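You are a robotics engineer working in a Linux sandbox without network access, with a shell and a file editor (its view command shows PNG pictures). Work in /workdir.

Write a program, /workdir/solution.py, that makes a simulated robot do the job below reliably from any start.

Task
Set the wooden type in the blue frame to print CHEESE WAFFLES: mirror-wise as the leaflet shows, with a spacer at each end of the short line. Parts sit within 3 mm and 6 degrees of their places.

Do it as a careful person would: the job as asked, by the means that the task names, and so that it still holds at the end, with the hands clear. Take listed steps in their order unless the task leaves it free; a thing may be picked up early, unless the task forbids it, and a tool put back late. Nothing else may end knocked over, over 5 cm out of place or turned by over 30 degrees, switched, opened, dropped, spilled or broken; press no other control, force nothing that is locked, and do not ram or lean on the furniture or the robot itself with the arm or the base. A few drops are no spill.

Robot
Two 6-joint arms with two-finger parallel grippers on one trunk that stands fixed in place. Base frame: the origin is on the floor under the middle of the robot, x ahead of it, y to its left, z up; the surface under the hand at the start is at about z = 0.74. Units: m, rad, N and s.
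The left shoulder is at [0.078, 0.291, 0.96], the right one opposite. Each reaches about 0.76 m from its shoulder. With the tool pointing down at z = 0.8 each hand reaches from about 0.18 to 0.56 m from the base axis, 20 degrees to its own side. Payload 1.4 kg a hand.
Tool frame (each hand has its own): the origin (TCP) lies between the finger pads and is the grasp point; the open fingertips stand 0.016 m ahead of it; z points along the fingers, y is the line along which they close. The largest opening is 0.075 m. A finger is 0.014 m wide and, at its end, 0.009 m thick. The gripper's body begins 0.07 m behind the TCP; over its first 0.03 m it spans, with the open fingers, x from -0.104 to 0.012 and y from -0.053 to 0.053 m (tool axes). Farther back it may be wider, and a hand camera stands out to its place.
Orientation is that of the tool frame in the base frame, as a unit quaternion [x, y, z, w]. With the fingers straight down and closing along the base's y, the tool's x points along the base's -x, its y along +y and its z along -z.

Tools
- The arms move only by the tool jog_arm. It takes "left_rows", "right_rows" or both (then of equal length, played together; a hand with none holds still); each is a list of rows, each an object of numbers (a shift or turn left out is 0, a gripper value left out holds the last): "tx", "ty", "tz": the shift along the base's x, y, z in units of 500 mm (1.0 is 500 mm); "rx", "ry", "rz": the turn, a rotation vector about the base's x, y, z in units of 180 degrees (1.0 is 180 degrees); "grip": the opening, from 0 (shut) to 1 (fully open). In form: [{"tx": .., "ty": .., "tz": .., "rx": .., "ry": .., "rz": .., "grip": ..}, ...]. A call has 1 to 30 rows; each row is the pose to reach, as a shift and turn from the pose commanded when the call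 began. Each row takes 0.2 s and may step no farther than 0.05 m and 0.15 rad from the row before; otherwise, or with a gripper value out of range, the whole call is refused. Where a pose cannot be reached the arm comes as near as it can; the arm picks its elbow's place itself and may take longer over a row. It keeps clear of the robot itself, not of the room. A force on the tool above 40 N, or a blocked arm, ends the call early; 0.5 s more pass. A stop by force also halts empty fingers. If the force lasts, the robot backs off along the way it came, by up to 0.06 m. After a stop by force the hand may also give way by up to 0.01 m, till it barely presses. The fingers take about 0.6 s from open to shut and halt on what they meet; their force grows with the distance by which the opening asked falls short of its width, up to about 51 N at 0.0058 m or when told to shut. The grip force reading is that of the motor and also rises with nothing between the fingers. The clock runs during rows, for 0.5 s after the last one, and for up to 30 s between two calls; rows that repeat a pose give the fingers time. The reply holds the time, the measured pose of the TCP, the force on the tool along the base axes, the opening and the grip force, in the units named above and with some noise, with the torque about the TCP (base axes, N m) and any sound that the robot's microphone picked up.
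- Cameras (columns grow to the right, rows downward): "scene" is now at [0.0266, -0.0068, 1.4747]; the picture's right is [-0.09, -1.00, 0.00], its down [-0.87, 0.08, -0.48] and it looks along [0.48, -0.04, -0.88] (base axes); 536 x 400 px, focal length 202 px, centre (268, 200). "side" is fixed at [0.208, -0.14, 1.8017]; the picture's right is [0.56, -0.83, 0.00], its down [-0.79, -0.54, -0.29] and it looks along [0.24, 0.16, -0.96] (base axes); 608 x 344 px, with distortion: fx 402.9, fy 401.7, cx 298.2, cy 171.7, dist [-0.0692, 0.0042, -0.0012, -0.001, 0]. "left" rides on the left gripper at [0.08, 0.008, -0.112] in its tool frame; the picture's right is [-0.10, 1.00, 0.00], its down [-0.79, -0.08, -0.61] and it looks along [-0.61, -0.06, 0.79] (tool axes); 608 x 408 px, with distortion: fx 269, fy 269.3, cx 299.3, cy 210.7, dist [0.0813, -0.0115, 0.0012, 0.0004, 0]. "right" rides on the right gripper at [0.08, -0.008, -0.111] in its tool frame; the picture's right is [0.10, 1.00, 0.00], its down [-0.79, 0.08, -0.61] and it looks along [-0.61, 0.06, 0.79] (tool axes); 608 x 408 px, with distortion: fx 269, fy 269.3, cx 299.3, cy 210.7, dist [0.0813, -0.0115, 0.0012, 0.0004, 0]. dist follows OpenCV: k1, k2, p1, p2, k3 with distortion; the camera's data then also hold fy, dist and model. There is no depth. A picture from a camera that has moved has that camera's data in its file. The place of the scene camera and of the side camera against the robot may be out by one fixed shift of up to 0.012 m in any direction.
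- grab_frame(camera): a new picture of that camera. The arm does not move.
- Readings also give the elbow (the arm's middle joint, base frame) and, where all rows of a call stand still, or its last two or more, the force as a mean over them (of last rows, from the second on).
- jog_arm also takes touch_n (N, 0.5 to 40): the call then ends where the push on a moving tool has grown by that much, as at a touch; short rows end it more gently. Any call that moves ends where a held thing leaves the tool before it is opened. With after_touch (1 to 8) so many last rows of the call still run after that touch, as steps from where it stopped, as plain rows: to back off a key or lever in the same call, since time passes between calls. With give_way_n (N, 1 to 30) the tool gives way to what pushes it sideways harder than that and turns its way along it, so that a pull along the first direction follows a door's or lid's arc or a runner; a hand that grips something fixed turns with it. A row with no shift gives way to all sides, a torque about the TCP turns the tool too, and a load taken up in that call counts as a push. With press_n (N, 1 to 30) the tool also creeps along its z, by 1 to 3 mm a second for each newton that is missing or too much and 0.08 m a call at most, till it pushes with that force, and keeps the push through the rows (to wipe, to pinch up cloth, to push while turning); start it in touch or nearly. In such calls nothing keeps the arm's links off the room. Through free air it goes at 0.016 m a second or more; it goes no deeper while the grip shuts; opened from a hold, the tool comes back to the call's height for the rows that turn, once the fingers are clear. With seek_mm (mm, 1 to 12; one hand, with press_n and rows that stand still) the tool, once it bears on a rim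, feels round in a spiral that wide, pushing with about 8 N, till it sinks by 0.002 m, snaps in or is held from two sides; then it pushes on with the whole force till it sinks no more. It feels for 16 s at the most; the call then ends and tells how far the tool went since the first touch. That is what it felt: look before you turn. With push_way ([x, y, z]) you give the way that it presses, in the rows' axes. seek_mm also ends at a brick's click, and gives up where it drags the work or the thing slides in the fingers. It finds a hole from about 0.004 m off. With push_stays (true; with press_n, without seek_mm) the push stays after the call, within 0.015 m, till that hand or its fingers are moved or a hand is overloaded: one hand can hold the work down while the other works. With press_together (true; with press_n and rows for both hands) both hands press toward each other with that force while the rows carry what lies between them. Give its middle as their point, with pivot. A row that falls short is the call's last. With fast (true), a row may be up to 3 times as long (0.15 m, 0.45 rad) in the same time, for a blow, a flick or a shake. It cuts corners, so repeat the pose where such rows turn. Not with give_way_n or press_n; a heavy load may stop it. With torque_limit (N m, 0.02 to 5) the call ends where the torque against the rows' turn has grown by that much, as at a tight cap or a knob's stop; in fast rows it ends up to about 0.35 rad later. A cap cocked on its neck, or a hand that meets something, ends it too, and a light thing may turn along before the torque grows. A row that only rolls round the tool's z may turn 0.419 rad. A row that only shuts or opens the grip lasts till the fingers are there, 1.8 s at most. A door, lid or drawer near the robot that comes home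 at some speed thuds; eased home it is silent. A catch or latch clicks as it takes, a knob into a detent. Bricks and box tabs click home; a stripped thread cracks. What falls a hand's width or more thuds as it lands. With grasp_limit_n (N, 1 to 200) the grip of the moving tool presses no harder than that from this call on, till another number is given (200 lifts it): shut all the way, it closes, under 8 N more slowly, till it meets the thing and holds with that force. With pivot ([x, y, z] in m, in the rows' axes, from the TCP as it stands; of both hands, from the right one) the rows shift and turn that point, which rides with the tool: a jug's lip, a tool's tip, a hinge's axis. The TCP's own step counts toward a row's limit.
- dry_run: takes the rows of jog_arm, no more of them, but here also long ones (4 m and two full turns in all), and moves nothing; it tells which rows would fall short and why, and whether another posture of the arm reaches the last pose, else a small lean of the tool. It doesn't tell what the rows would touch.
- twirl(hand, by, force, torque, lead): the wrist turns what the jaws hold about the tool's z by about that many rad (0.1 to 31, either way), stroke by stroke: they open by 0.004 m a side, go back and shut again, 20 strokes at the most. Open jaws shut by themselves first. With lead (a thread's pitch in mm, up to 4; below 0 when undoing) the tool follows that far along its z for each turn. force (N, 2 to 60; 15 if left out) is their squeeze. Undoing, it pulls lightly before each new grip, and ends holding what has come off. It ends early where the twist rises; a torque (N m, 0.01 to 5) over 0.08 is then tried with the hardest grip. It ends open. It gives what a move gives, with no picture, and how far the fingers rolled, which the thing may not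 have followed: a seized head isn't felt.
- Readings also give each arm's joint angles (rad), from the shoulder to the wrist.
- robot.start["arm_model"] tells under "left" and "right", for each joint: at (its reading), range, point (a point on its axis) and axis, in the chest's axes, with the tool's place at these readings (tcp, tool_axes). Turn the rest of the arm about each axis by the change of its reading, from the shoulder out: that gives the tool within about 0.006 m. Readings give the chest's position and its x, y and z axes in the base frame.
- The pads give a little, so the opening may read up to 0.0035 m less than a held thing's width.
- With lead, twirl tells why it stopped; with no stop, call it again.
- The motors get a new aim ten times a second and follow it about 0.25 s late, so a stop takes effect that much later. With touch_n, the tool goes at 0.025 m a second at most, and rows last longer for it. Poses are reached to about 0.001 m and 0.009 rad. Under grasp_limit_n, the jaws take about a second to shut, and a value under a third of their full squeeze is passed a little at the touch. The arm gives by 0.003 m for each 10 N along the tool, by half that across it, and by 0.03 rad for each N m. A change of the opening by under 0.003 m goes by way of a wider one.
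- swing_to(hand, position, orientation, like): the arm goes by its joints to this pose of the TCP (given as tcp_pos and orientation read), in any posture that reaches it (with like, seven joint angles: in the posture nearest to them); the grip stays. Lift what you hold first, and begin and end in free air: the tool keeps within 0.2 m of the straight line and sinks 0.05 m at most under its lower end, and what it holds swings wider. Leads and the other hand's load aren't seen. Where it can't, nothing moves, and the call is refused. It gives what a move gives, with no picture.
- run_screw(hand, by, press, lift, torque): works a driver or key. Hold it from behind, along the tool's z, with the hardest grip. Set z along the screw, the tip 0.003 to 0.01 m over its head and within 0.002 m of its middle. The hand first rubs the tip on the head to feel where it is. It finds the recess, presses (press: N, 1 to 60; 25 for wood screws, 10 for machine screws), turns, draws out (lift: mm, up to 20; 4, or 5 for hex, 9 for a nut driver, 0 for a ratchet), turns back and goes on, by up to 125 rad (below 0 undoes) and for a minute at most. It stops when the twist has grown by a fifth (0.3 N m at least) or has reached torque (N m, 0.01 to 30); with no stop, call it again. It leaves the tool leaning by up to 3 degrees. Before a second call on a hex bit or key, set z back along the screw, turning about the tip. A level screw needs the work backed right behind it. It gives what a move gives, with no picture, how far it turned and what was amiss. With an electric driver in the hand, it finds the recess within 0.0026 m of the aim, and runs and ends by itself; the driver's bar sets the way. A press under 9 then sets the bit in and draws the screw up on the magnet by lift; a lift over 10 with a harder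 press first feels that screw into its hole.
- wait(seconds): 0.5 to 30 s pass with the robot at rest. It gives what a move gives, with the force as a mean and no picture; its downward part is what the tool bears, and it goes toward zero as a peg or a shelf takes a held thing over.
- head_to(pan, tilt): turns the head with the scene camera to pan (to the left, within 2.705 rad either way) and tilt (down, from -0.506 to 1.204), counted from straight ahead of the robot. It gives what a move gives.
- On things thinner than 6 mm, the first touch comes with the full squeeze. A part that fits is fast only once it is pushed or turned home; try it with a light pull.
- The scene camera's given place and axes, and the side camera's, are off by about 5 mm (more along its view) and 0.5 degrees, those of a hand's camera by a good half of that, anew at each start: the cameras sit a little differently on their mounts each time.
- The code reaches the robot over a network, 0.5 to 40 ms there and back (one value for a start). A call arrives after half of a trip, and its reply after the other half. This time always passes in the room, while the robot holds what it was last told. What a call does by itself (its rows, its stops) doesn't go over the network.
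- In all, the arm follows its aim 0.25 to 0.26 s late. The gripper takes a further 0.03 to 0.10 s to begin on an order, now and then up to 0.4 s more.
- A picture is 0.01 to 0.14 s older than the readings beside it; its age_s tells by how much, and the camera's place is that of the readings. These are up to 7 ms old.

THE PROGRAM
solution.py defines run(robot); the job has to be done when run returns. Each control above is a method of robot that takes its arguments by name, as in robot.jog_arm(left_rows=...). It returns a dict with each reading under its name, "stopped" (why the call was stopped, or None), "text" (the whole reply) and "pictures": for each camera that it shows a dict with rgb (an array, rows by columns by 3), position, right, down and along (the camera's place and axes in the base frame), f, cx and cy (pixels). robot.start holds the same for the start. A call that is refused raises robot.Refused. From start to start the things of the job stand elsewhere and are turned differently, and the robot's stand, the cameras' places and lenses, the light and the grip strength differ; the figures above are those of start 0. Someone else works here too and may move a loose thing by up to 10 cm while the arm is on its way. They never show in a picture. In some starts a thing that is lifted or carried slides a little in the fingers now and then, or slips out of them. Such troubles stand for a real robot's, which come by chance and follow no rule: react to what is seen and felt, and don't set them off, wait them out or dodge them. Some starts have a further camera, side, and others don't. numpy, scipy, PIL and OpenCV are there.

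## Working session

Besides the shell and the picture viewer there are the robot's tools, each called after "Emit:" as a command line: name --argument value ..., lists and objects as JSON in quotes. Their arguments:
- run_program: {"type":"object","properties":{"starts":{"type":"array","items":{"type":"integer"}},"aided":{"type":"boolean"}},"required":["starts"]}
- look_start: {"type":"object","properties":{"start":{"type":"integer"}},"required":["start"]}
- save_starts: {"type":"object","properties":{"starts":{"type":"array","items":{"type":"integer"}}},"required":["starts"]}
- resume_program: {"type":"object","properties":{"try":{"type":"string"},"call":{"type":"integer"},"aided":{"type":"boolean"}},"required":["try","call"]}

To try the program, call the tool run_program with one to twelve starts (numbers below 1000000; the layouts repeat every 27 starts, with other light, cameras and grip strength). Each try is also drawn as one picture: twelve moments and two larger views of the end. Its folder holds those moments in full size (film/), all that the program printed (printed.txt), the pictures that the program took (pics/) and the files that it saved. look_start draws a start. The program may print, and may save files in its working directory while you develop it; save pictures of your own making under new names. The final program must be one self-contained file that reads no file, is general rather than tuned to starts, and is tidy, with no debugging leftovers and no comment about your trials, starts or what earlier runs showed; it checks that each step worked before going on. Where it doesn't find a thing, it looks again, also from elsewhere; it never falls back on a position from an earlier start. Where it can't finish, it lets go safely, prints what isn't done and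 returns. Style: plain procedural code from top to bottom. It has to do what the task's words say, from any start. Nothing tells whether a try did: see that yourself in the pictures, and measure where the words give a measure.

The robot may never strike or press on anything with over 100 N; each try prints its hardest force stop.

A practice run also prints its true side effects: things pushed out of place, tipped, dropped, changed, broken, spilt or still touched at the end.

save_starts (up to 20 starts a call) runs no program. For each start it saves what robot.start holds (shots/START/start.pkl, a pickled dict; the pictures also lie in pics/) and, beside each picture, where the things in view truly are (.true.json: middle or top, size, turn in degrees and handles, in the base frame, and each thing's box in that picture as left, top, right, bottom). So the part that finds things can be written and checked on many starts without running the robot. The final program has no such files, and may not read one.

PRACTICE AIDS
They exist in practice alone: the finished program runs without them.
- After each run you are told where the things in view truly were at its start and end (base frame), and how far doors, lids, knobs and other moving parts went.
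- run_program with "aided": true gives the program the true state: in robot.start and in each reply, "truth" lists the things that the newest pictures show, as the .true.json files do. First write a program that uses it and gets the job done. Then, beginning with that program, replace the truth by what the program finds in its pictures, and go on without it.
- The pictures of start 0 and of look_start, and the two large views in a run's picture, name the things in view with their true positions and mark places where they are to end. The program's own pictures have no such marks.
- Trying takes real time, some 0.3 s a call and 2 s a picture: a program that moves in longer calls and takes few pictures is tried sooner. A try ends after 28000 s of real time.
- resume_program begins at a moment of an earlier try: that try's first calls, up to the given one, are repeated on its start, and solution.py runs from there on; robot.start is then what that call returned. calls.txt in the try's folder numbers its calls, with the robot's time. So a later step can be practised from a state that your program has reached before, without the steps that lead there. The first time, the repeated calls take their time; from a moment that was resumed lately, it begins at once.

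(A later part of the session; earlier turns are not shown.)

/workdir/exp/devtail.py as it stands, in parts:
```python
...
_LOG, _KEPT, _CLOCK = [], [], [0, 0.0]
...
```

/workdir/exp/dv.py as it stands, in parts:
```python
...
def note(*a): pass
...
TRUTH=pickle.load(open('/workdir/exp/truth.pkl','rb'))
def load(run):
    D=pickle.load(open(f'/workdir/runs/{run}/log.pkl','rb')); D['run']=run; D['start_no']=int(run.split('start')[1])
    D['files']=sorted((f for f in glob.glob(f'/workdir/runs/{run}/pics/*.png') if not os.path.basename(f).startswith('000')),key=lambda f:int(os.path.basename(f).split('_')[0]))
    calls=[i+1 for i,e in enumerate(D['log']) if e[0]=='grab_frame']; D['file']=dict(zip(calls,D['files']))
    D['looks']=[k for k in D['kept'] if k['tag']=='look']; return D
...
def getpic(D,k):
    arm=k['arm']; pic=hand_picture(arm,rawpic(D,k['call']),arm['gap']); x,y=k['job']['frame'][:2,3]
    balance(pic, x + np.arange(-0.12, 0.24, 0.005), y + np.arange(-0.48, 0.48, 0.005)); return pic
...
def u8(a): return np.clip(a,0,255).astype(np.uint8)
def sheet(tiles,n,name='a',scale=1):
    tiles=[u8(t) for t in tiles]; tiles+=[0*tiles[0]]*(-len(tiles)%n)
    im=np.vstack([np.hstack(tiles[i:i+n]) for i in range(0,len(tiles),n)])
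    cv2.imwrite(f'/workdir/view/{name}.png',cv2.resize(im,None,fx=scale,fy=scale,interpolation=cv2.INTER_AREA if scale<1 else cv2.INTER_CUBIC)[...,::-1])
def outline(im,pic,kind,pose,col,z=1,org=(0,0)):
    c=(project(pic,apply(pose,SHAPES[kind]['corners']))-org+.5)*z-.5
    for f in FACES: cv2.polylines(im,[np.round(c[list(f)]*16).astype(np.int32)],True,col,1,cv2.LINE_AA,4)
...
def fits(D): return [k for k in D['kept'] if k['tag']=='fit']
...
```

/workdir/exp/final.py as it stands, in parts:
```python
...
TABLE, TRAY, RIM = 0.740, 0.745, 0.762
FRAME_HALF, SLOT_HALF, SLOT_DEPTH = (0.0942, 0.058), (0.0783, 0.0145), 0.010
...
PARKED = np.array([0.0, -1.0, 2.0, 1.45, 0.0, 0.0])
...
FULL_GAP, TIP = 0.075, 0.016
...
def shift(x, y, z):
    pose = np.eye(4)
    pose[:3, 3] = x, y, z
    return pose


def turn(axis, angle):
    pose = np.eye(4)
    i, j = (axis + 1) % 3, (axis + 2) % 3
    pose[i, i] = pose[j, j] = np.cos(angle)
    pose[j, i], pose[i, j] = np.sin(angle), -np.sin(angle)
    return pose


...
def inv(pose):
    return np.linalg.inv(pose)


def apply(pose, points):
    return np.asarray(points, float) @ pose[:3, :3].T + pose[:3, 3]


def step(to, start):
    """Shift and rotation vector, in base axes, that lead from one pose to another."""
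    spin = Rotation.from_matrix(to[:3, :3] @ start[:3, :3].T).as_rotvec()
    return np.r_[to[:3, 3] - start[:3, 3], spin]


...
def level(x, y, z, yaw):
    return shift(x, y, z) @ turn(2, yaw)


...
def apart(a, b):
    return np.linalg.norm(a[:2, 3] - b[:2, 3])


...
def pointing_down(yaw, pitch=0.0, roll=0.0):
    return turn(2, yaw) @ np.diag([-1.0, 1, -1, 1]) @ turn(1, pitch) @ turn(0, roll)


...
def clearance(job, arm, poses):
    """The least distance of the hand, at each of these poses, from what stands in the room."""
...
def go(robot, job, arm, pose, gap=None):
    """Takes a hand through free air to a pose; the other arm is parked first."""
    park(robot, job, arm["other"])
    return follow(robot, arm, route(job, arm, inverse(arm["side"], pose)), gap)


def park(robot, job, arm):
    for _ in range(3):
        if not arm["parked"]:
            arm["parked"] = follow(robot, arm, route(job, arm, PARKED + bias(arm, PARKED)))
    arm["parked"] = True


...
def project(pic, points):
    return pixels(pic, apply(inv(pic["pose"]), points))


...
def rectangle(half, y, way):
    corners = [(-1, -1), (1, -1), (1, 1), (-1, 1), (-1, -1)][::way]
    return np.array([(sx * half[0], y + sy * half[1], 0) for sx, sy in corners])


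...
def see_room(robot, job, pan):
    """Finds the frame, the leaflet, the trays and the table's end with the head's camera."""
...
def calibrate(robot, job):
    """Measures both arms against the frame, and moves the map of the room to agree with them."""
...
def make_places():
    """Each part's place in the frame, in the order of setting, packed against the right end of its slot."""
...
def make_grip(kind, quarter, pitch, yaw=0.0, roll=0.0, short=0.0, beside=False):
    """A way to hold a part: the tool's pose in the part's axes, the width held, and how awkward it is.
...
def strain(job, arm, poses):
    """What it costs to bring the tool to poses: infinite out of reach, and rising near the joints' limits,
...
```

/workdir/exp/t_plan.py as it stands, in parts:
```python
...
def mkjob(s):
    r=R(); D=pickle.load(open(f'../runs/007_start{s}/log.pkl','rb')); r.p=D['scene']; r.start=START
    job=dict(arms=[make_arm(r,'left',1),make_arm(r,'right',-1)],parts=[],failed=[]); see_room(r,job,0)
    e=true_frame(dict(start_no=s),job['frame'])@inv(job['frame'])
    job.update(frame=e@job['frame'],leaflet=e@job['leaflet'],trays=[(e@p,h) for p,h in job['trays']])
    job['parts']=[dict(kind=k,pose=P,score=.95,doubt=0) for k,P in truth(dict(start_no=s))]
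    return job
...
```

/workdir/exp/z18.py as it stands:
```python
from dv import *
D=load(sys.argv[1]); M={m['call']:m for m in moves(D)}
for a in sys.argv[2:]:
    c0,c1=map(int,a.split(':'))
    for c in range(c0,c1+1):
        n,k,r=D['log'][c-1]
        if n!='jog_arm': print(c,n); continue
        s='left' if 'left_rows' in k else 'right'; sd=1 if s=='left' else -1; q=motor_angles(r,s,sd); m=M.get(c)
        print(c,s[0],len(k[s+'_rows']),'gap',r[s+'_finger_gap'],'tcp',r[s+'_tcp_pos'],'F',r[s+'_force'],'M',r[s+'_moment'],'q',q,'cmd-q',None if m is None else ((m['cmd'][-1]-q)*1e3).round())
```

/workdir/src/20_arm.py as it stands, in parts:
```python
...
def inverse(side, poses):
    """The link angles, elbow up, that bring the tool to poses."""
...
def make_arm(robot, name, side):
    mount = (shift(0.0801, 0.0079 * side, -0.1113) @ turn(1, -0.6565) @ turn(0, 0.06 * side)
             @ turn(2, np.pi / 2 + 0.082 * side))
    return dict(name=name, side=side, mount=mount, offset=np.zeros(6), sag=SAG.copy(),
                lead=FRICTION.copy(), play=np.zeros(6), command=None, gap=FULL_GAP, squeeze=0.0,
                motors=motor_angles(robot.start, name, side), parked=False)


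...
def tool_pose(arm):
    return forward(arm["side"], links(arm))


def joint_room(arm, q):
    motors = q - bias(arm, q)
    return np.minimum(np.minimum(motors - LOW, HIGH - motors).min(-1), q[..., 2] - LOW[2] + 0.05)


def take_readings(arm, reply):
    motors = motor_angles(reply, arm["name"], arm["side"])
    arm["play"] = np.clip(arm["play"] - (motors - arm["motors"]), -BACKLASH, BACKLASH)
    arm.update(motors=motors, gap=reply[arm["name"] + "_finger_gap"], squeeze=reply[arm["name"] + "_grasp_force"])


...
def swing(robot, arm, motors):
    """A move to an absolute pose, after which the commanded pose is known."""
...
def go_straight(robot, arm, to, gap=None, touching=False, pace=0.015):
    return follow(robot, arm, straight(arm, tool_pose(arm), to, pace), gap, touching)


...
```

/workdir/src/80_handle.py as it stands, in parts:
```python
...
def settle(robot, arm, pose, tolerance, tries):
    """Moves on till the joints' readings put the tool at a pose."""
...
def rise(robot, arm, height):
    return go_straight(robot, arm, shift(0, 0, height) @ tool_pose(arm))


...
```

```bash
cd /workdir && awk -F'[][ ]' '$2>=275 && $2<=335' runs/020_start245/notes.txt | grep -v "edge\|in place" | cut -c1-170 | head -50; echo; awk -F'[][ ]' '$2>=428 && $2<=460' runs/020_start245/notes.txt | grep -v "edge\|in place" | cut -c1-170; echo; awk -F'[][ ]' '$2>=68 && $2<=125' runs/020_start260/notes.txt | grep -v "edge\|in place\|settle" | cut -c1-170
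```

```text
[280 522s] PLAN _ left True 0.5974 [-24.   0.] 0.5829 [ 0.2581 -0.1307]
[282 524s]   pinpoint 0.83 [ -5.  -4.  -2. -40.]
[284 527s]   pinpoint 0.89 [-0. -2. -2. -0.]
[285 530s]    settle [-0.6  0.2 -1.1  0.5  4.5 -0.1]
[286 531s] SHORT row 1 (row 1: the arm would meet the robot's body; short by 0.009 m and 0.017 rad)
[290 535s]   blocked [  4.3  -8.8 -38.6 -52.1 -24.5   4.6]
[290 535s]   gripped 50.7 [  4.3  -8.8 -38.6 -52.1 -24.5   4.6]
[290 535s] BADGRIP
[295 540s] PLAN _ left True 1.6556 [-24.   0.] 0.5829 [ 0.2532 -0.1349]
[297 544s]   pinpoint 0.81 [-0. -0. -2. -0.]
[299 546s]   pinpoint 0.89 [ 0. -1. -2. -0.]
[300 549s]    settle [-0.2 -1.3 -0.1 -0.5  3.  -1.5]
[301 550s] SHORT row 1 (row 1: the arm would meet the robot's body; short by 0.013 m and 0.017 rad)
[305 554s]   blocked [  2.6  -6.4 -38.9 -37.  -16.6  -1.4]
[305 554s]   gripped 50.7 [  2.6  -6.4 -38.9 -37.  -16.6  -1.4]
[305 554s] BADGRIP
[310 559s] PLAN _ right False 1.9898 [0. 0.] 0.1 [ 0.2527 -0.1351]
[313 568s]   pinpoint 0.9 [ 7.  4. -2. 80.]
[315 571s]   pinpoint 0.9 [  0.  -0.  -2. -40.]
[316 574s]    settle [ 0.   1.  -0.6  1.5 -4.4 -2.3]
[317 576s]    settle [ 0.6  0.7 -0.1 -1.  -0.3 -1.9]
[320 579s]   gripped 9.7 [ 0.7  0.8  0.  -1.1 -0.1 -1.9]
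[324 590s]   put [ 2.9 -0.5  1.7 -1.3 -7.  -4.9] [ 0.3168 -0.2317  0.745 ]
[327 593s] PLAN _ right True 0.3615 [0. 0.] 0.3615 [ 0.3137 -0.2311]
[329 596s]   pinpoint 0.9 [  1.  -2.  -2. -40.]
[331 599s]   pinpoint 0.9 [ 0.  0. -2. -0.]
[332 602s]    settle [-1.3 -1.3 -1.  -3.6  2.6  3.2]
[333 604s]    settle [ 0.2  1.1 -0.6  3.2  6.2 -0.8]

[438 801s] PLAN F left False 2.3389 [-39.   0.] 0.576 [ 0.2334 -0.0276]
[440 809s] SHORT row 11 (row 11: the arm would meet the robot's body; short by 0.006 m and 0.017 rad)
[444 812s] PLAN F right False 2.6526 [17. -9.] 0.9644 [ 0.2334 -0.0276]
[447 820s]   pinpoint 0.94 [ 1. -5. -5. -7.]
[448 822s]    settle [-0.7  3.7  1.2  7.  -6.4 12.3]
[449 824s]    settle [ 0.2  1.2  0.6 -3.1  3.9 -3.6]
[450 825s]    settle [-0.  -0.2 -6.1 -2.6  3.5 -5.3]
[451 826s]    settle [ 0.  -0.1 -5.5 -1.6  2.6 -4.3]
[452 827s]    settle [-0.2  0.1 -5.5 -1.6  2.6 -3.3]
[453 828s]    settle [-0.2  0.1 -5.5 -1.6  2.6 -3.3]
[454 830s]    settle [-0.6 -0.2 -5.4 -2.9  4.1 -3.3]
[458 834s]   gripped 27.2 [-1.7 -1.8 -5.8 -9.7  7.5 -3.3]

[70 127s] map E0.94 L0.90 E0.93 _0.97 F0.95 E0.90 P0.94 C0.96 S0.91 _0.64 S0.94 H0.92 O0.95 F0.95 U0.90 _0.95 A0.94 E0.92 W0.92
[70 127s] PLAN _ right True 0.7362 [17.  0.] 0.3 [ 0.2746 -0.2378]
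[73 134s]   pinpoint 0.98 [-1. -1. -2. -0.]
[75 137s]   pinpoint 0.92 [ 1.  1. -2. -0.]
[82 147s]   blocked [ 0.5 -0.  -5.3 -5.3 -5.6  2.8]
[90 156s]   blocked [-1.7  0.2 -5.6 -1.4  2.2 -1.5]
[98 166s]   blocked [ -1.1  -3.   -5.5 -12.2  -4.9   6.8]
[106 175s]   blocked [ -2.4  -4.   -4.8 -39.5   6.7  11.8]
[107 176s]   gripped 35.0 [ -5.2  -4.  -15.5 -40.1  14.1  12.7]
[107 176s] BADGRIP
[112 182s] PLAN _ left False 0.9616 [0. 0.] 0.0 [0.3076 0.2683]
[115 192s]   pinpoint 0.85 [-1.  1. -2. 40.]
[117 194s]   pinpoint 0.87 [ 0.  0. -2. -0.]
[122 203s]   gripped 26.8 [ 0.7  0.6 -0.2 -0.6 -1.  -1.1]
```

```bash
cd /workdir/exp && cat > z23.py <<'E'
from dv import *
# fit picture with the mapped trays drawn at rim height
D=load(sys.argv[1]); T=[]
for c in map(int,sys.argv[2:]):
    k=[k for k in fits(D) if k['call']<=c][-1]; pic=getpic(D,k); im=u8(pic['rgb']).copy()
    for P,h in k['job']['trays']:
        pts=rectangle(h,0,1); pts=np.concatenate([np.linspace(a,b,30) for a,b in zip(pts,pts[1:])])+(0,0,.010)
        for u in project(pic,apply(P,pts)):
            if np.abs(u).max()<2000: cv2.circle(im,tuple(np.round(u).astype(int).tolist()),1,(0,255,0),-1)
    if k['fit']: outline(im,pic,k['kind'],k['fit']['pose'],(255,0,255))
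    T.append(im)
sheet(T,2)
E
python3 z23.py 020_start260 73 75 115 127; python3 z18.py 020_start260 76:84 | cut -c1-120
```

```text
76 r 7 gap 0.051 tcp [0.2594, -0.2473, 0.7924] F [0.4, 1.4, 2.9] M [0.0, 0.1, -0.07] q [ 0.04  0.51  2.15  0.81 -0.15  0
77 r 5 gap 0.0509 tcp [0.2589, -0.2465, 0.7802] F [-0.9, 0.0, 9.5] M [-0.03, -0.32, -0.11] q [ 0.04  0.55  2.16  0.78 -0
78 r 3 gap 0.0508 tcp [0.2592, -0.2465, 0.7798] F [-3.9, -2.5, 11.1] M [0.07, -0.61, -0.19] q [ 0.04  0.55  2.15  0.77 -
79 r 3 gap 0.0508 tcp [0.2591, -0.2465, 0.7798] F [-0.5, -2.3, 13.8] M [0.09, -0.57, -0.17] q [ 0.04  0.55  2.15  0.77 -
80 r 3 gap 0.0508 tcp [0.2593, -0.2465, 0.7797] F [-2.5, -2.2, 15.0] M [0.05, -0.85, -0.22] q [ 0.04  0.55  2.15  0.77 -
81 r 3 gap 0.0507 tcp [0.2594, -0.2464, 0.7798] F [-2.5, -3.6, 16.8] M [0.1, -0.97, -0.28] q [ 0.04  0.55  2.15  0.78 -0
82 r 3 gap 0.0507 tcp [0.2597, -0.2458, 0.7805] F [-0.8, -3.6, 17.4] M [0.1, -0.92, -0.33] q [ 0.04  0.55  2.15  0.78 -0
83 r 3 gap 0.0508 tcp [0.263, -0.245, 0.7904] F [0.0, 0.4, -3.2] M [0.02, -0.11, -0.07] q [ 0.04  0.52  2.14  0.81 -0.16
84 r 3 gap 0.0351 tcp [0.2614, -0.246, 0.7921] F [4.8, -0.7, -2.8] M [0.11, -0.06, 0.07] q [ 0.04  0.51  2.15  0.82 -0.1
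```

View /workdir/view/a.png

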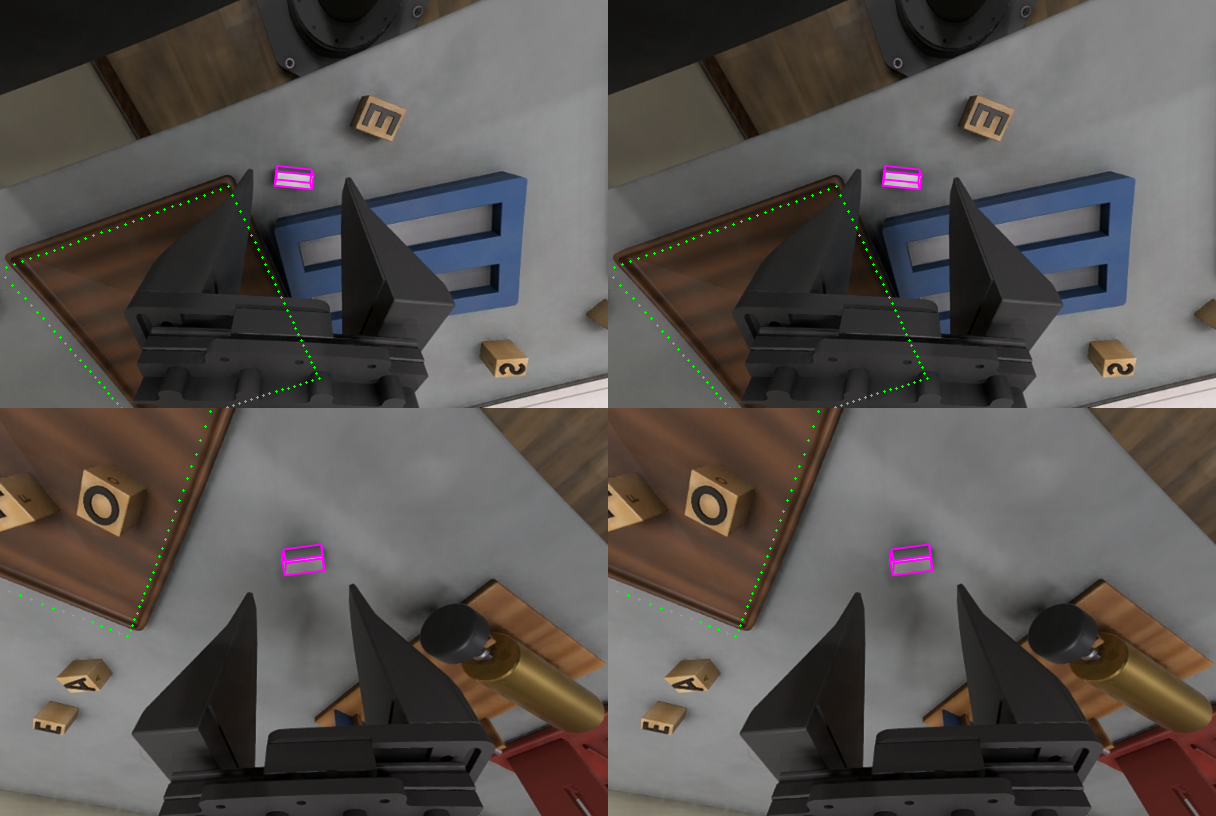

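```bash
cd /workdir/exp && cat > z24.py <<'E'
from dv import *
D=load(sys.argv[1]); c0,c1=map(int,sys.argv[2].split(':'))
k=[k for k in fits(D) if k['call']<=c0][-1]; arm=dict(k['arm']); F=k.get('frame',k['job']['frame'])
for c in range(k['call']+1,c1+1):
    n,kw,r=D['log'][c-1]
    if n!='jog_arm': continue
    take_readings(arm,r); T=tool_pose(arm); R=T[:3,:3]; f=np.array(r[arm['name']+'_force']); m=np.array(r[arm['name']+'_moment'])
    if c>=c0: print(c,'tcp in frame',(inv(F)@T)[:3,3]*1e3,'x axis',(inv(F)@T)[:3,0],'f',R.T@f,'m',R.T@m)
E
python3 z24.py 020_start246 341:346;python3 z24.py 020_start246 350:355; echo; python3 z24.py 020_start252 203:208; echo;  python3 z24.py 020_start258 168:173; echo; python3 z24.py 020_start260 76:82;  python3 z24.py 020_start260 85:90; python3 - <<'E'
import pickle,numpy as np
R=pickle.load(open('ins.pkl','rb'))
for tw in (0,1):
    for p in (-24,-16,-8,0,9,17):
        S=[r for r in R if r['toward']==tw and abs(r['pitch']-p)<4 and r['ok'] and len(r['ed'])==7 and r['index']>0]
        if S: print(tw,p,len(S),np.percentile([r['ed'][4][2]-r['ed'][1][2] for r in S],(0,10,50,90,100)).round(1),np.percentile([r['ed'][4][2] for r in S],(0,10,50,90,100)).round(1))
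E
```

```text
341 tcp in frame [ 34.31 -34.83  43.14] x axis [-0.96 -0.08  0.28] f [0.08 4.32 4.77] m [-0.11 -0.06  0.07]
342 tcp in frame [ 35.3  -35.26  27.25] x axis [-0.96 -0.08  0.28] f [ 2.34  1.88 -4.71] m [ 0.01 -0.03  0.08]
343 tcp in frame [ 35.33 -37.5   28.34] x axis [-0.96 -0.09  0.28] f [-2.44  5.44  5.16] m [-0.1   0.01  0.01]
344 tcp in frame [ 35.25 -28.72  27.45] x axis [-0.96 -0.    0.29] f [ 0.41 -5.92 -5.6 ] m [-0.18 -0.29  0.11]
345 tcp in frame [ 35.34 -26.74  27.6 ] x axis [-0.96 -0.    0.29] f [ 1.72 -9.01 -8.34] m [-0.11 -0.21 -0.04]
346 tcp in frame [ 32.11 -27.19  54.77] x axis [-0.96  0.    0.29] f [-2.27 -0.36  2.97] m [-0.06  0.06 -0.09]
350 tcp in frame [ 34.89 -22.51  43.06] x axis [-0.96  0.08  0.28] f [1.72 6.7  1.09] m [-0.09  0.1   0.07]
351 tcp in frame [ 34.78 -21.65  27.79] x axis [-0.96  0.08  0.28] f [ 1.06 -1.99 -4.62] m [ 0.09 -0.1  -0.05]
352 tcp in frame [ 34.84 -16.86  26.41] x axis [-0.96  0.09  0.28] f [  0.14 -11.82  -0.42] m [-0.   -0.07 -0.03]
353 tcp in frame [ 34.45 -24.69  27.57] x axis [-0.96  0.    0.29] f [ 0.3   5.6  -1.08] m [ 0.19 -0.03 -0.03]
354 tcp in frame [ 35.14 -25.4   26.79] x axis [-0.96  0.    0.29] f [  2.2    2.56 -10.  ] m [ 0.14 -0.33  0.07]
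355 tcp in frame [ 32.18 -27.22  53.72] x axis [-0.96 -0.    0.29] f [-1.61  0.84  3.89] m [-0.05 -0.1   0.01]

203 tcp in frame [-19.2  23.8  37.6] x axis [-0.99 -0.05  0.15] f [3.   7.12 6.08] m [ 0.09 -0.1   0.12]
204 tcp in frame [-18.07  22.25  23.28] x axis [-0.99 -0.04  0.14] f [ 0.31  2.65 -4.97] m [ 0.14 -0.09  0.1 ]
205 tcp in frame [-17.62  19.5   23.91] x axis [-0.99 -0.04  0.14] f [1.06 9.22 4.64] m [ 0.03 -0.02  0.03]
206 tcp in frame [-17.66  25.22  23.24] x axis [-0.99 -0.    0.15] f [ -2.92 -10.16  -5.56] m [-0.19 -0.14  0.11]
207 tcp in frame [-18.23  27.    23.52] x axis [-0.99 -0.    0.15] f [ -2.52 -13.35  -6.61] m [-0.21 -0.2  -0.  ]
208 tcp in frame [-19.32  28.07  44.28] x axis [-0.99  0.    0.15] f [-1.15  0.5   4.07] m [-0.1  -0.03 -0.08]

168 tcp in frame [ 3.98 23.74 37.85] x axis [-0.99 -0.05  0.14] f [2.61 7.03 5.12] m [ 0.06 -0.09  0.09]
169 tcp in frame [ 5.49 21.   22.39] x axis [-0.99 -0.04  0.13] f [-1.62 -0.87 -8.15] m [ 0.14 -0.   -0.  ]
170 tcp in frame [ 4.81 18.59 23.84] x axis [-0.99 -0.05  0.14] f [0.04 7.12 3.06] m [-0.08  0.06  0.08]
171 tcp in frame [ 4.77 24.53 22.59] x axis [-0.99 -0.    0.14] f [-1.99 -8.73 -5.01] m [-0.2 -0.2  0.1]
172 tcp in frame [ 5.7  26.41 22.09] x axis [-0.99  0.    0.14] f [ -1.13 -10.74  -7.56] m [-0.06 -0.14 -0.04]
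173 tcp in frame [ 2.65 24.36 44.13] x axis [-0.99  0.    0.14] f [-1.01 -0.13  2.68] m [-0.13 -0.1  -0.08]

76 tcp in frame [ 70.89 -95.94  23.23] x axis [-0.3  -0.91  0.3 ] f [ 1.05  1.43 -2.72] m [0.02 0.09 0.08]
77 tcp in frame [ 70.32 -96.11  12.71] x axis [-0.31 -0.9   0.3 ] f [ 3.64 -0.34 -8.81] m [-0.13 -0.3   0.07]
78 tcp in frame [ 70.23 -95.57  12.19] x axis [-0.31 -0.9   0.3 ] f [ 5.75 -3.85 -9.84] m [-0.36 -0.53  0.09]
79 tcp in frame [ 70.23 -95.57  12.19] x axis [-0.31 -0.9   0.3 ] f [  3.68  -2.26 -13.32] m [-0.35 -0.48  0.07]
80 tcp in frame [ 70.23 -95.57  12.19] x axis [-0.31 -0.9   0.3 ] f [  5.82  -2.98 -13.9 ] m [-0.44 -0.76  0.09]
81 tcp in frame [ 70.2  -95.42  11.73] x axis [-0.31 -0.9   0.3 ] f [  5.85  -4.28 -15.78] m [-0.55 -0.84  0.12]
82 tcp in frame [ 70.28 -95.45  11.73] x axis [-0.31 -0.9   0.3 ] f [  4.56  -3.57 -16.82] m [-0.55 -0.8   0.17]
85 tcp in frame [ 70.61 -93.23  12.47] x axis [-0.31 -0.91  0.29] f [  3.74  -4.65 -17.04] m [-0.34 -0.73 -0.02]
86 tcp in frame [ 70.39 -93.72  12.19] x axis [-0.3  -0.91  0.3 ] f [  5.05  -2.79 -15.71] m [-0.25 -0.65  0.24]
87 tcp in frame [ 70.31 -93.3   12.  ] x axis [-0.3  -0.91  0.29] f [  3.73  -3.41 -15.08] m [-0.32 -0.69 -0.  ]
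88 tcp in frame [ 70.31 -93.3   12.  ] x axis [-0.3  -0.91  0.29] f [  4.53  -2.26 -15.56] m [-0.3  -0.74 -0.02]
89 tcp in frame [ 70.31 -93.3   12.  ] x axis [-0.3  -0.91  0.29] f [  2.66  -2.36 -17.08] m [-0.37 -0.7  -0.01]
90 tcp in frame [ 70.31 -93.3   12.  ] x axis [-0.3  -0.91  0.29] f [  3.13  -3.22 -16.2 ] m [-0.37 -0.7  -0.04]
0 -24 54 [-5.2 -3.6 -2.  -1.1 -0.5] [-13.5 -12.5 -10.8  -9.1  -7.9]
0 -16 45 [-5.1 -3.8 -2.3 -1.  -0.6] [-13.7 -12.6 -11.4  -9.5  -7.5]
0 -8 40 [-6.5 -4.3 -2.8 -2.  -1.3] [-13.9 -12.8 -11.3  -9.9  -8.2]
0 0 188 [-5.2 -3.6 -2.6 -1.7  0.1] [-14.5 -12.9 -11.4  -9.9  -4. ]
0 9 13 [-4.7 -3.8 -3.2 -2.4 -2.3] [-13.7 -13.  -11.6  -9.2  -6.8]
0 17 11 [-4.3 -3.1 -2.3 -1.9 -1.5] [-14.5 -13.4 -11.1  -9.8  -8.7]
1 -24 21 [-4.1 -3.5 -2.1 -1.4  0.4] [-12.3 -11.3 -10.4  -7.7  -6.3]
1 -16 16 [-4.2 -4.  -2.4 -1.5 -1.2] [-14.2 -12.8 -11.6  -9.7  -8.7]
1 -8 24 [-4.  -3.6 -2.9 -1.9 -1. ] [-13.2 -12.2 -10.2  -8.7  -8.4]
1 0 68 [-4.6 -3.7 -2.6 -1.6 -0.8] [-13.3 -12.2 -10.9  -8.7  -4.3]
1 9 4 [-2.7 -2.6 -2.2 -1.  -0.6] [-12.1 -11.4  -9.2  -7.3  -6.8]
```

```bash
cd /workdir
cat bx.sh; cat exp/x20.py | head -40; cat exp/devtail.py; cd exp; python3 - <<'E'
from dv import *
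for s in range(27):
    f=[t for t in TRUTH[s] if 'frame' in t['name']][0]; F=level(*f['centre'][:2],RIM,np.radians(f['yaw']))
    near=[np.round(np.array(t['centre'][:2])-f['centre'][:2],2).tolist() for t in TRUTH[s] if t is not f and t['centre'][0]<f['centre'][0] and abs(t['centre'][1]-f['centre'][1])<.13]
    print(s,np.round(f['centre'][:2],3),f['yaw'],near)
E
```

```text
#!/bin/bash
# build an experiment: sources + exp/$1.py (overrides run) + recorder
cat src/[0-9]*.py exp/$1.py exp/devtail.py > solution.py; python3 -c "compile(open('solution.py').read(),'s','exec')"

# fault injection: once in the second line, the A is declared faulty; later the L is declared slanted once
_so, _INJ = standing_off, dict(out=0, tamp=0)
_to = take_out
def take_out(robot, job, place):
    if place["kind"] == "A": _INJ["out"] = 2
    return _to(robot, job, place)
def standing_off(pic, frame, place):
    y = _so(pic, frame, place)
    if place["line"] == "WAFFLES" and place["index"] == 2 and _INJ["out"] == 0:
        _INJ["out"] = 1
        return None
    if place["kind"] == "A" and _INJ["out"] == 1:
        return None
    if place["kind"] == "H" and _INJ["out"] == 1 and _INJ["tamp"] == 0 and y is not None:
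        _INJ["tamp"] = 1
        return y + 0.002
    return y


# ---- development harness
import copy as _copy, pickle as _pickle, time as _time, os as _os, traceback as _tb
np.set_printoptions(precision=4, suppress=True, linewidth=220, legacy='1.25')
_LOG, _KEPT, _CLOCK = [], [], [0, 0.0]
_NOTES = open('notes.txt', 'w')
def note(*a):
    print(f"[{_CLOCK[0]} {_CLOCK[1]:.0f}s]", *[round(float(x), 4) if isinstance(x, (float, np.floating)) else x for x in a], flush=True, file=_NOTES)
def keep(tag, **k):
    if 'pic' in k: k['pic'] = {a: b for a, b in k['pic'].items() if a not in ('rgb', 'free')}
    if 'job' in k: k['job'] = {a: b for a, b in k['job'].items() if a not in ('ground', 'off_trays', 'arms', 'dice')}
    _KEPT.append(dict(_copy.deepcopy(k), tag=tag, call=_CLOCK[0]))
class _Rec:
    def __init__(s, r): s.r = r; s.start = r.start; s.Refused = r.Refused
    def __getattr__(s, n):
        def f(**k):
            _CLOCK[0] += 1
            try: out = getattr(s.r, n)(**k)
            except s.Refused as e:
                _LOG.append((n, k, str(e))); note('REFUSED', n, e); raise
            _CLOCK[1] = out.get('time_s', _CLOCK[1])
            _LOG.append((n, k, dict({a: b for a, b in out.items() if a != 'text'}, pictures={c: {a: b for a, b in p.items() if a != 'rgb'} for c, p in out.get('pictures', {}).items()})))
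            if out.get('stopped'): note('STOPPED', n, out['stopped'])
            return out
        return f
_run = run
def run(robot):
    t = _time.process_time()
    try: _run(_Rec(robot))
    finally:
        note('cpu', _time.process_time() - t)
        if not _os.environ.get('REPLAY'): _pickle.dump(dict(start=robot.start, log=_LOG, kept=_KEPT), open('log.pkl', 'wb'))
0 [ 0.38 -0.03] 95.0 [[-0.1, 0.03], [-0.09, -0.05]]
1 [ 0.44 -0.11] -91.0 [[-0.1, -0.09]]
2 [ 0.33 -0.04] -92.0 [[-0.11, 0.01], [-0.09, -0.09]]
3 [ 0.45 -0.11] -89.0 [[-0.13, 0.11], [-0.1, -0.05], [-0.13, -0.12], [-0.11, 0.02]]
4 [ 0.42 -0.01] 12.0 [[-0.14, 0.0]]
5 [0.32 0.  ] -55.0 []
6 [0.37 0.03] -126.0 []
7 [ 0.38 -0.08] -90.0 [[-0.09, -0.09]]
8 [0.34 0.05] -90.0 [[-0.09, 0.11], [-0.11, -0.12]]
9 [ 0.49 -0.06] -87.0 [[-0.09, 0.0], [-0.1, -0.1], [-0.1, 0.08]]
10 [ 0.45 -0.09] -97.0 [[-0.11, 0.1], [-0.12, -0.06]]
11 [ 0.39 -0.12] -86.0 [[-0.1, -0.04], [-0.1, 0.1], [-0.1, -0.1]]
12 [0.51 0.03] -102.0 [[-0.12, -0.03], [-0.12, 0.07]]
13 [0.44 0.04] -91.0 [[-0.1, 0.05], [-0.1, -0.02]]
14 [ 0.43 -0.15] -92.0 [[-0.1, 0.1]]
15 [ 0.51 -0.11] -93.0 [[-0.14, 0.07]]
16 [ 0.32 -0.09] 30.0 []
17 [ 0.36 -0.19] 82.0 [[-0.12, 0.01], [-0.1, -0.06]]
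18 [0.34 0.05] -90.0 [[-0.09, 0.05], [-0.1, -0.05], [-0.03, 0.12]]
19 [ 0.44 -0.16] -89.0 [[-0.11, 0.1], [-0.09, -0.05]]
20 [ 0.4  -0.01] 95.0 [[-0.11, 0.05], [-0.09, -0.08]]
21 [ 0.4  -0.11] -91.0 [[-0.12, 0.02], [-0.1, 0.12], [-0.11, -0.03]]
22 [ 0.5  -0.13] -66.0 [[-0.13, 0.11]]
23 [ 0.39 -0.15] -90.0 [[-0.11, -0.08], [-0.1, 0.06]]
24 [ 0.45 -0.14] -151.0 []
25 [ 0.34 -0.15] -90.0 [[-0.12, -0.08], [-0.06, -0.12], [-0.12, 0.07], [-0.1, 0.12], [-0.11, -0.12]]
26 [ 0.39 -0.01] -90.0 [[-0.1, -0.04]]
```

```bash
cd /workdir && cat > exp/x21.py <<'E'

def run(robot):
    arms = [make_arm(robot, "left", 1), make_arm(robot, "right", -1)]
    job = dict(arms=arms, parts=[], places=make_places(), failed=[], dice=np.random.default_rng(0))
    for arm, other in zip(arms, arms[::-1]):
        swing(robot, arm, PARKED)
        arm.update(parked=True, other=other)
    see_room(robot, job, 0); calibrate(robot, job)
    arm = arms[1]; F = job["frame"]
    if F[0, 1] < 0: F = F @ turn(2, np.pi)
    E = F @ shift(0.02, -FRAME_HALF[1], 0) @ turn(2, np.pi / 2)   # x into the frame, origin on its top edge
    for pitch in (0, 0.3, 0.55):
        for d in (-6, 8, 12, 16, 20, 24, 28, 32, 36, 42, 50, 60, 75):
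            T = E @ shift(-d / 1000, 0, 0.04 + 0.02 * pitch) @ pointing_down(0, pitch)
            go(robot, job, arm, T, 0.028); settle(robot, arm, T, 0.0015, 3)
            for k in range(14):
                T = shift(0, 0, -0.005) @ T
                if k < 2: continue
                go_straight(robot, arm, T, touching=True)
                if step(T, tool_pose(arm))[2] < -0.005: break
            L = inv(E) @ tool_pose(arm)
            r = _LOG[-1][2]
            note("PROBE", pitch, d, (L[:3, 3] * 1e3).round(1), round(np.arcsin(L[2, 0]), 3), r["right_force"], r["right_moment"])
            rise(robot, arm, 0.03)
    for arm in arms: park(robot, job, arm)
E
./bx.sh x21
```

```text
(no output)
```

Emit:
run_program --starts '[14,41]' --aided true

```text
start 14: the program ran to its end; ended at 529 s after 414 calls; force stops 0; side effects: none; picture: runs/021_start14/film.png
truly, at the start (base frame, m): type frame middle [0.432, -0.151, 0.751], turned -92.0 degrees; letter c block middle [0.422, -0.554, 0.752], turned 77.0 degrees; letter h block middle [0.428, -0.427, 0.757], turned -150.0 degrees; letter e block middle [0.426, 0.065, 0.757], turned 12.0 degrees; letter e block middle [0.57, -0.412, 0.752], turned 12.0 degrees; letter s block middle [0.486, -0.587, 0.752], turned -98.0 degrees; letter e block middle [0.459, 0.247, 0.752], turned 177.0 degrees; letter w block middle [0.593, 0.042, 0.752], turned -36.0 degrees; letter a block middle [0.392, 0.224, 0.752], turned -46.0 degrees; letter f block middle [0.571, -0.197, 0.752], turned 51.0 degrees; letter f block middle [0.546, 0.225, 0.752], turned 89.0 degrees; letter l block middle [0.594, -0.264, 0.752], turned 151.0 degrees; letter e block middle [0.327, -0.046, 0.752], turned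 -176.0 degrees; letter s block middle [0.551, -0.134, 0.752], turned 165.0 degrees; metal spacer middle [0.386, -0.368, 0.755], turned 61.0 degrees; metal spacer middle [0.618, -0.037, 0.75], turned -89.0 degrees
truly, at the end (base frame, m): type frame middle [0.432, -0.151, 0.751], turned -92.0 degrees; letter c block middle [0.422, -0.554, 0.752], turned 77.0 degrees; letter h block middle [0.428, -0.427, 0.757], turned -150.0 degrees; letter e block middle [0.426, 0.065, 0.757], turned 12.0 degrees; letter e block middle [0.57, -0.412, 0.752], turned 12.0 degrees; letter s block middle [0.486, -0.587, 0.752], turned -98.0 degrees; letter e block middle [0.459, 0.247, 0.752], turned 177.0 degrees; letter w block middle [0.593, 0.042, 0.752], turned -36.0 degrees; letter a block middle [0.392, 0.224, 0.752], turned -46.0 degrees; letter f block middle [0.571, -0.197, 0.752], turned 51.0 degrees; letter f block middle [0.546, 0.225, 0.752], turned 89.0 degrees; letter l block middle [0.594, -0.264, 0.752], turned 151.0 degrees; letter e block middle [0.327, -0.046, 0.752], turned -176.0 degrees; letter s block middle [0.551, -0.134, 0.752], turned 165.0 degrees; metal spacer middle [0.386, -0.368, 0.755], turned 61.0 degrees; metal spacer middle [0.618, -0.037, 0.75], turned -89.0 degrees

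start 41: the program ran to its end; ended at 527 s after 419 calls; force stops 0; side effects: none; picture: runs/021_start41/film.png
truly, at the start (base frame, m): type frame middle [0.432, -0.151, 0.751], turned -92.0 degrees; letter c block middle [0.422, -0.554, 0.752], turned 77.0 degrees; letter h block middle [0.428, -0.427, 0.757], turned -150.0 degrees; letter e block middle [0.426, 0.065, 0.757], turned 12.0 degrees; letter e block middle [0.57, -0.412, 0.752], turned 12.0 degrees; letter s block middle [0.486, -0.587, 0.752], turned -98.0 degrees; letter e block middle [0.459, 0.247, 0.752], turned 177.0 degrees; letter w block middle [0.593, 0.042, 0.752], turned -36.0 degrees; letter a block middle [0.392, 0.224, 0.752], turned -46.0 degrees; letter f block middle [0.571, -0.197, 0.752], turned 51.0 degrees; letter f block middle [0.546, 0.225, 0.752], turned 89.0 degrees; letter l block middle [0.594, -0.264, 0.752], turned 151.0 degrees; letter e block middle [0.327, -0.046, 0.752], turned -176.0 degrees; letter s block middle [0.551, -0.134, 0.752], turned 165.0 degrees; metal spacer middle [0.386, -0.368, 0.755], turned 61.0 degrees; metal spacer middle [0.618, -0.037, 0.75], turned -89.0 degrees
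truly, at the end (base frame, m): type frame middle [0.432, -0.151, 0.751], turned -92.0 degrees; letter c block middle [0.422, -0.554, 0.752], turned 77.0 degrees; letter h block middle [0.428, -0.427, 0.757], turned -150.0 degrees; letter e block middle [0.426, 0.065, 0.757], turned 12.0 degrees; letter e block middle [0.57, -0.412, 0.752], turned 12.0 degrees; letter s block middle [0.486, -0.587, 0.752], turned -98.0 degrees; letter e block middle [0.459, 0.247, 0.752], turned 177.0 degrees; letter w block middle [0.593, 0.042, 0.752], turned -36.0 degrees; letter a block middle [0.392, 0.224, 0.752], turned -46.0 degrees; letter f block middle [0.571, -0.197, 0.752], turned 51.0 degrees; letter f block middle [0.546, 0.225, 0.752], turned 89.0 degrees; letter l block middle [0.594, -0.264, 0.752], turned 151.0 degrees; letter e block middle [0.327, -0.046, 0.752], turned -176.0 degrees; letter s block middle [0.551, -0.134, 0.752], turned 165.0 degrees; metal spacer middle [0.386, -0.368, 0.755], turned 61.0 degrees; metal spacer middle [0.618, -0.037, 0.75], turned -89.0 degrees
```

```bash
cd /workdir && paste <(grep PROBE runs/021_start14/notes.txt | cut -d' ' -f4- | cut -c1-85) <(grep PROBE runs/021_start41/notes.txt | cut -d' ' -f6- | cut -c1-32)
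```

```text
0 -6 [ 5.2  0.4 16.3] 0.004 [2.7, 2.0, 8.1] [-0.18, -0.01, 0.04]	[ 5.4  0.4 15.4] -0.001 [-5.7, -
0 8 [-8.  -0.   3.8] -0.001 [0.0, -0.5, 10.1] [-0.18, -0.01, 0.02]	[-7.8 -0.2  3.6] -0.0 [-1.3, 0.2
0 12 [-13.   -0.6   4.2] 0.0 [-5.5, -2.7, 8.5] [-0.07, -0.17, 0.07]	[-11.1   0.    3.3] -0.003 [-0.6
0 16 [-16.2  -0.3   4.2] 0.001 [0.8, -0.6, 9.6] [-0.15, -0.08, -0.02]	[-15.9  -0.1   3.5] -0.003 [-1.2
0 20 [-18.    1.1   3.6] -0.005 [1.6, 2.4, 10.9] [-0.25, -0.07, 0.13]	[-20.5  -0.5   3.2] 0.002 [-0.7,
0 24 [-25.8  -0.9   3.6] 0.01 [2.0, -0.8, 11.4] [0.14, -0.26, -0.03]	[-25.2  -0.6   3.3] 0.003 [-7.1,
0 28 [-28.5  -0.2   3.6] 0.002 [-0.1, -1.1, 10.1] [-0.17, -0.17, -0.09]	[-30.3  -0.9   3.3] 0.007 [-0.3,
0 32 [-32.6   0.2   3.5] 0.003 [-1.5, 1.6, 11.2] [-0.27, -0.19, 0.03]	[-33.5  -0.5  -6.2] 0.003 [-3.8,
0 36 [-36.   -0.4  -6.1] -0.003 [1.8, 0.9, 11.1] [-0.19, 0.13, 0.04]	[-38.8  -1.   -6.5] 0.01 [-1.2, 
0 42 [-43.3  -0.1  -6.3] 0.003 [-5.0, -1.3, 10.7] [-0.15, -0.01, 0.07]	[-43.2  -0.7  -6.6] 0.005 [0.1, 
0 50 [-49.    0.6  -6.5] -0.002 [0.0, 0.1, 12.6] [-0.27, 0.08, -0.03]	[-52.4  -1.1  -6.5] 0.009 [-1.0,
0 60 [-59.9   0.3  -6.4] 0.001 [-0.3, 1.2, 12.9] [-0.28, 0.12, 0.05]	[-61.9  -1.   -6.6] 0.006 [-5.8,
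0 75 [-77.7  -1.2  -6.7] 0.009 [-2.6, -2.3, 12.9] [0.11, -0.14, -0.09]	[-76.   -0.7  -6.9] 0.004 [1.2, 
0.3 -6 [ 5.2  0.2 17.9] 0.305 [-2.2, 0.9, 6.5] [-0.18, -0.05, 0.14]	[ 7.3 -0.  16.8] 0.297 [9.2, 2.0
0.3 8 [-8.6 -0.  12.3] 0.303 [1.5, 0.4, 8.1] [-0.15, -0.12, 0.06]	[-8.1  0.5 11.2] 0.299 [-6.3, -0
0.3 12 [-11.3   0.1  13. ] 0.299 [0.9, -1.1, 7.1] [-0.15, -0.14, 0.03]	[-10.9   0.4  11.9] 0.3 [-0.1, 0
0.3 16 [-15.2  -0.1  13.2] 0.296 [-0.6, -0.6, 6.9] [-0.14, -0.19, 0.01]	[-15.4   0.4  12.9] 0.297 [1.2, 
0.3 20 [-19.6  -0.1  13.1] 0.301 [-1.2, -0.9, 7.1] [-0.14, -0.17, 0.01]	[-20.4   0.7  13.2] 0.301 [-0.4,
0.3 24 [-23.6  -0.4  13. ] 0.302 [0.3, 0.0, 7.8] [-0.22, -0.15, 0.02]	[-25.1   0.1  12.7] 0.304 [-5.9,
0.3 28 [-26.6   0.6  13.3] 0.297 [2.2, -0.2, 8.0] [-0.13, -0.16, 0.07]	[-29.5  -0.1  12.6] 0.305 [-2.6,
0.3 32 [-33.3  -0.4   0.3] 0.306 [0.7, 0.4, 8.1] [-0.15, -0.34, 0.06]	[-34.4  -0.9   0.2] 0.313 [-0.3,
0.3 36 [-35.1  -0.    1.6] 0.302 [-0.2, -1.1, 6.2] [-0.12, -0.16, 0.07]	[-35.1   0.8  -0.1] 0.3 [4.3, 1.
0.3 42 [-41.9   1.    1.7] 0.298 [1.4, 1.1, 5.8] [-0.23, -0.2, -0.04]	[-41.8   0.1   1.3] 0.296 [-6.0,
0.3 50 [-49.8   0.6   1.4] 0.298 [-0.1, 0.2, 6.1] [-0.17, -0.26, 0.1]	[-51.4   0.1   1.7] 0.305 [-5.5,
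0.3 60 [-61.8  -0.1  -4.9] 0.307 [-3.8, -0.6, 8.4] [-0.17, -0.05, 0.09]	[-59.6   0.2  -5.5] 0.299 [-5.0,
0.3 75 [-77.1  -0.4  -5.1] 0.308 [-4.1, 0.0, 8.3] [-0.22, -0.12, 0.09]	[-77.2  -0.8  -5.5] 0.308 [-3.6,
0.55 -6 [ 5.6 -0.5 17.1] 0.555 [2.4, 1.2, 5.6] [-0.15, -0.11, 0.08]	[ 4.5 -0.  15.3] 0.558 [-2.1, -1
0.55 8 [-9.4 -0.  19.6] 0.56 [-10.0, -0.8, 5.8] [-0.09, -0.16, 0.1]	[-8.9 -0.4 18.2] 0.554 [-7.8, -2
0.55 12 [-12.4   0.4  19.6] 0.552 [-8.9, -1.4, 7.1] [-0.14, -0.19, 0.09]	[-12.1  -0.1  18.8] 0.554 [-9.5,
0.55 16 [-18.    0.3  19.8] 0.559 [-5.5, -0.2, 7.4] [-0.17, -0.25, 0.11]	[-15.8   0.   18.5] 0.55 [-8.2, 
0.55 20 [-22.7  -0.9  20. ] 0.564 [-4.4, -2.1, 7.3] [-0.09, -0.23, 0.06]	[-20.8  -0.6  19.2] 0.555 [-3.5,
0.55 24 [-23.8   0.   19.5] 0.549 [-4.1, 0.3, 7.3] [-0.19, -0.2, 0.12]	[-24.2   0.1  18.7] 0.55 [-7.5, 
0.55 28 [-29.7  -0.5  12.8] 0.558 [-4.2, -1.3, 6.3] [-0.1, -0.31, -0.01]	[-30.2  -0.7  11.8] 0.561 [-9.2,
0.55 32 [-34.   -1.   14.4] 0.561 [-2.4, -0.3, 6.9] [-0.1, -0.29, 0.02]	[-31.9   0.1  12.1] 0.547 [-7.7,
0.55 36 [-38.   -0.3  14.4] 0.559 [-8.3, -1.0, 7.5] [-0.19, -0.31, 0.13]	[-35.8   0.2  13.7] 0.549 [-8.4,
0.55 42 [-41.8  -0.1  14.2] 0.548 [-6.1, -2.2, 7.3] [-0.13, -0.31, 0.06]	[-43.6  -0.4  13.9] 0.559 [-5.6,
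0.55 50 [-49.9   0.7  14.5] 0.548 [-4.8, -0.7, 8.8] [-0.26, -0.41, 0.16]	[-50.    0.1  13.4] 0.55 [-5.8, 
0.55 60 [-60.9  -0.5   7.4] 0.553 [-7.3, -1.2, 7.8] [-0.13, -0.58, 0.12]	[-60.8  -0.2   7.9] 0.554 [-5.3,
0.55 75 [-75.2   0.3  11.8] 0.549 [-6.1, -0.5, 8.0] [-0.16, -0.51, 0.07]	[-76.6   0.1  11.4] 0.557 [-4.6,
```

```bash
cd /workdir
cd exp && cat > t16b.py <<'E'
from t_plan import *
job=mkjob(16); part=[p for p in job['parts'] if p['kind']=='_' and p['pose'][0,3]<.3][0]; arm=job['arms'][1]
job['parts']=[p for p in job['parts'] if apart(p['pose'],part['pose'])>.16 or p['pose'][0,3]<.25]
print(part['pose'][:3,3])
R=[]
for qt,pitch,yaw,roll,short in itertools.product((1,3),np.arange(-0.6,0.41,0.1),np.arange(-5,6)*.175,(0,-.16,.16,-.32,.32),(0,.005,-.005)):
    g=make_grip('_',qt,pitch,yaw,roll,short); T=(part['pose']@g['tool'])[None]; H=(part['pose']@g['hover'])[None]
    a,b=strain(job,arm,T)[0],strain(job,arm,H)[0]
    if np.isfinite(max(a,b)):
        pts=apply(T[0],[(x,s*(g['opening']/2+y),z) for s in (1,-1) for y in (0,.009) for x,z in ((.007,TIP),(-.007,TIP),(-.033,.004))])
        low=pts[pts[:,2]<.758]; rim=(.246-low[:,0].max())*1e3
        R.append((max(a,b),(qt,pitch,yaw,roll,short*1e3),g['cost'],g['opening']*1e3,rim,clearance(job,arm,T)[0]*1e3,joint_room(arm,inverse(-1,T)[0])))
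for r in sorted([r for r in R if r[0]<1.5],key=lambda r:-r[4])[:25]: print(round(r[0],2),np.round(r[1],2),np.round(r[2:],2))
E
python3 t16b.py
```

```text
[ 0.22 -0.31  0.74]
0.56 [ 1.   -0.1   0.88 -0.32  5.  ] [10.1  44.15 -3.32  2.47  0.56]
1.18 [ 1.   -0.2   0.88 -0.32  5.  ] [10.54 44.39 -4.22 -1.75  0.54]
0.44 [ 1.   -0.1   0.88 -0.32  0.  ] [ 6.88 44.15 -5.26  4.41  0.57]
0.69 [ 1.   -0.2   0.88 -0.32  0.  ] [ 7.22 44.39 -6.17  0.19  0.55]
0.33 [ 1.   -0.1   0.88 -0.32 -5.  ] [ 3.65 44.15 -7.21  6.35  0.58]
0.58 [ 1.   -0.2   0.88 -0.32 -5.  ] [ 3.9  44.39 -8.11  2.13  0.55]
1.19 [ 1.   -0.3   0.88 -0.32 -5.  ] [ 4.12 44.58 -8.86 -1.77  0.53]
1.28 [ 1.    0.4   0.35 -0.32  0.  ] [ 2.26 32.64 -9.76 -2.1   0.69]
0.7 [ 1.    0.3   0.52 -0.32  5.  ] [  4.93  37.22 -10.93   0.05   0.76]
1.25 [ 1.    0.4   0.52 -0.32  0.  ] [  3.04  36.54 -11.77  -2.02   0.69]
1.15 [ 1.    0.4  -0.88  0.32  0.  ] [  5.53  42.41 -11.86  -1.64   0.69]
0.62 [ 1.    0.4   0.18 -0.32 -5.  ] [  1.08  28.24 -12.08   1.45   0.68]
1.06 [ 1.    0.4   0.7  -0.16  5.  ] [  6.37  39.99 -12.8   -1.31   0.69]
0.67 [ 1.    0.3   0.7  -0.32  5.  ] [  6.67  40.38 -12.85   0.52   0.74]
1.06 [ 1.    0.4  -0.7   0.32 -5.  ] [  1.93  39.83 -12.9   -1.3    0.69]
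1.26 [ 1.    0.4   0.7  -0.32  0.  ] [  4.14  39.83 -13.02  -2.03   0.71]
1.06 [ 1.    0.4   0.88 -0.16  5.  ] [  8.26  42.35 -13.32  -1.31   0.65]
0.65 [ 1.    0.3   0.88 -0.32  5.  ] [  8.62  42.82 -13.34   0.89   0.72]
1.15 [ 1.    0.4   0.88 -0.32  0.  ] [  5.53  42.41 -13.49  -1.64   0.73]
0.55 [ 1.    0.4   0.35 -0.32 -5.  ] [  1.09  32.64 -13.75   2.6    0.68]
0.47 [ 1.    0.2   0.7  -0.32  5.  ] [  6.98  40.91 -14.18   3.93   0.69]
0.7 [ 1.    0.3   0.52 -0.32  0.  ] [  3.15  37.22 -14.33   0.05   0.76]
0.53 [ 1.    0.3   0.88 -0.16  5.  ] [  8.33  42.56 -14.44   2.94   0.59]
1.06 [ 1.    0.4   0.52 -0.16  0.  ] [  2.84  36.85 -14.61  -1.31   0.75]
0.42 [ 1.    0.2   0.88 -0.32  5.  ] [  8.97  43.2  -14.64   4.85   0.67]
```

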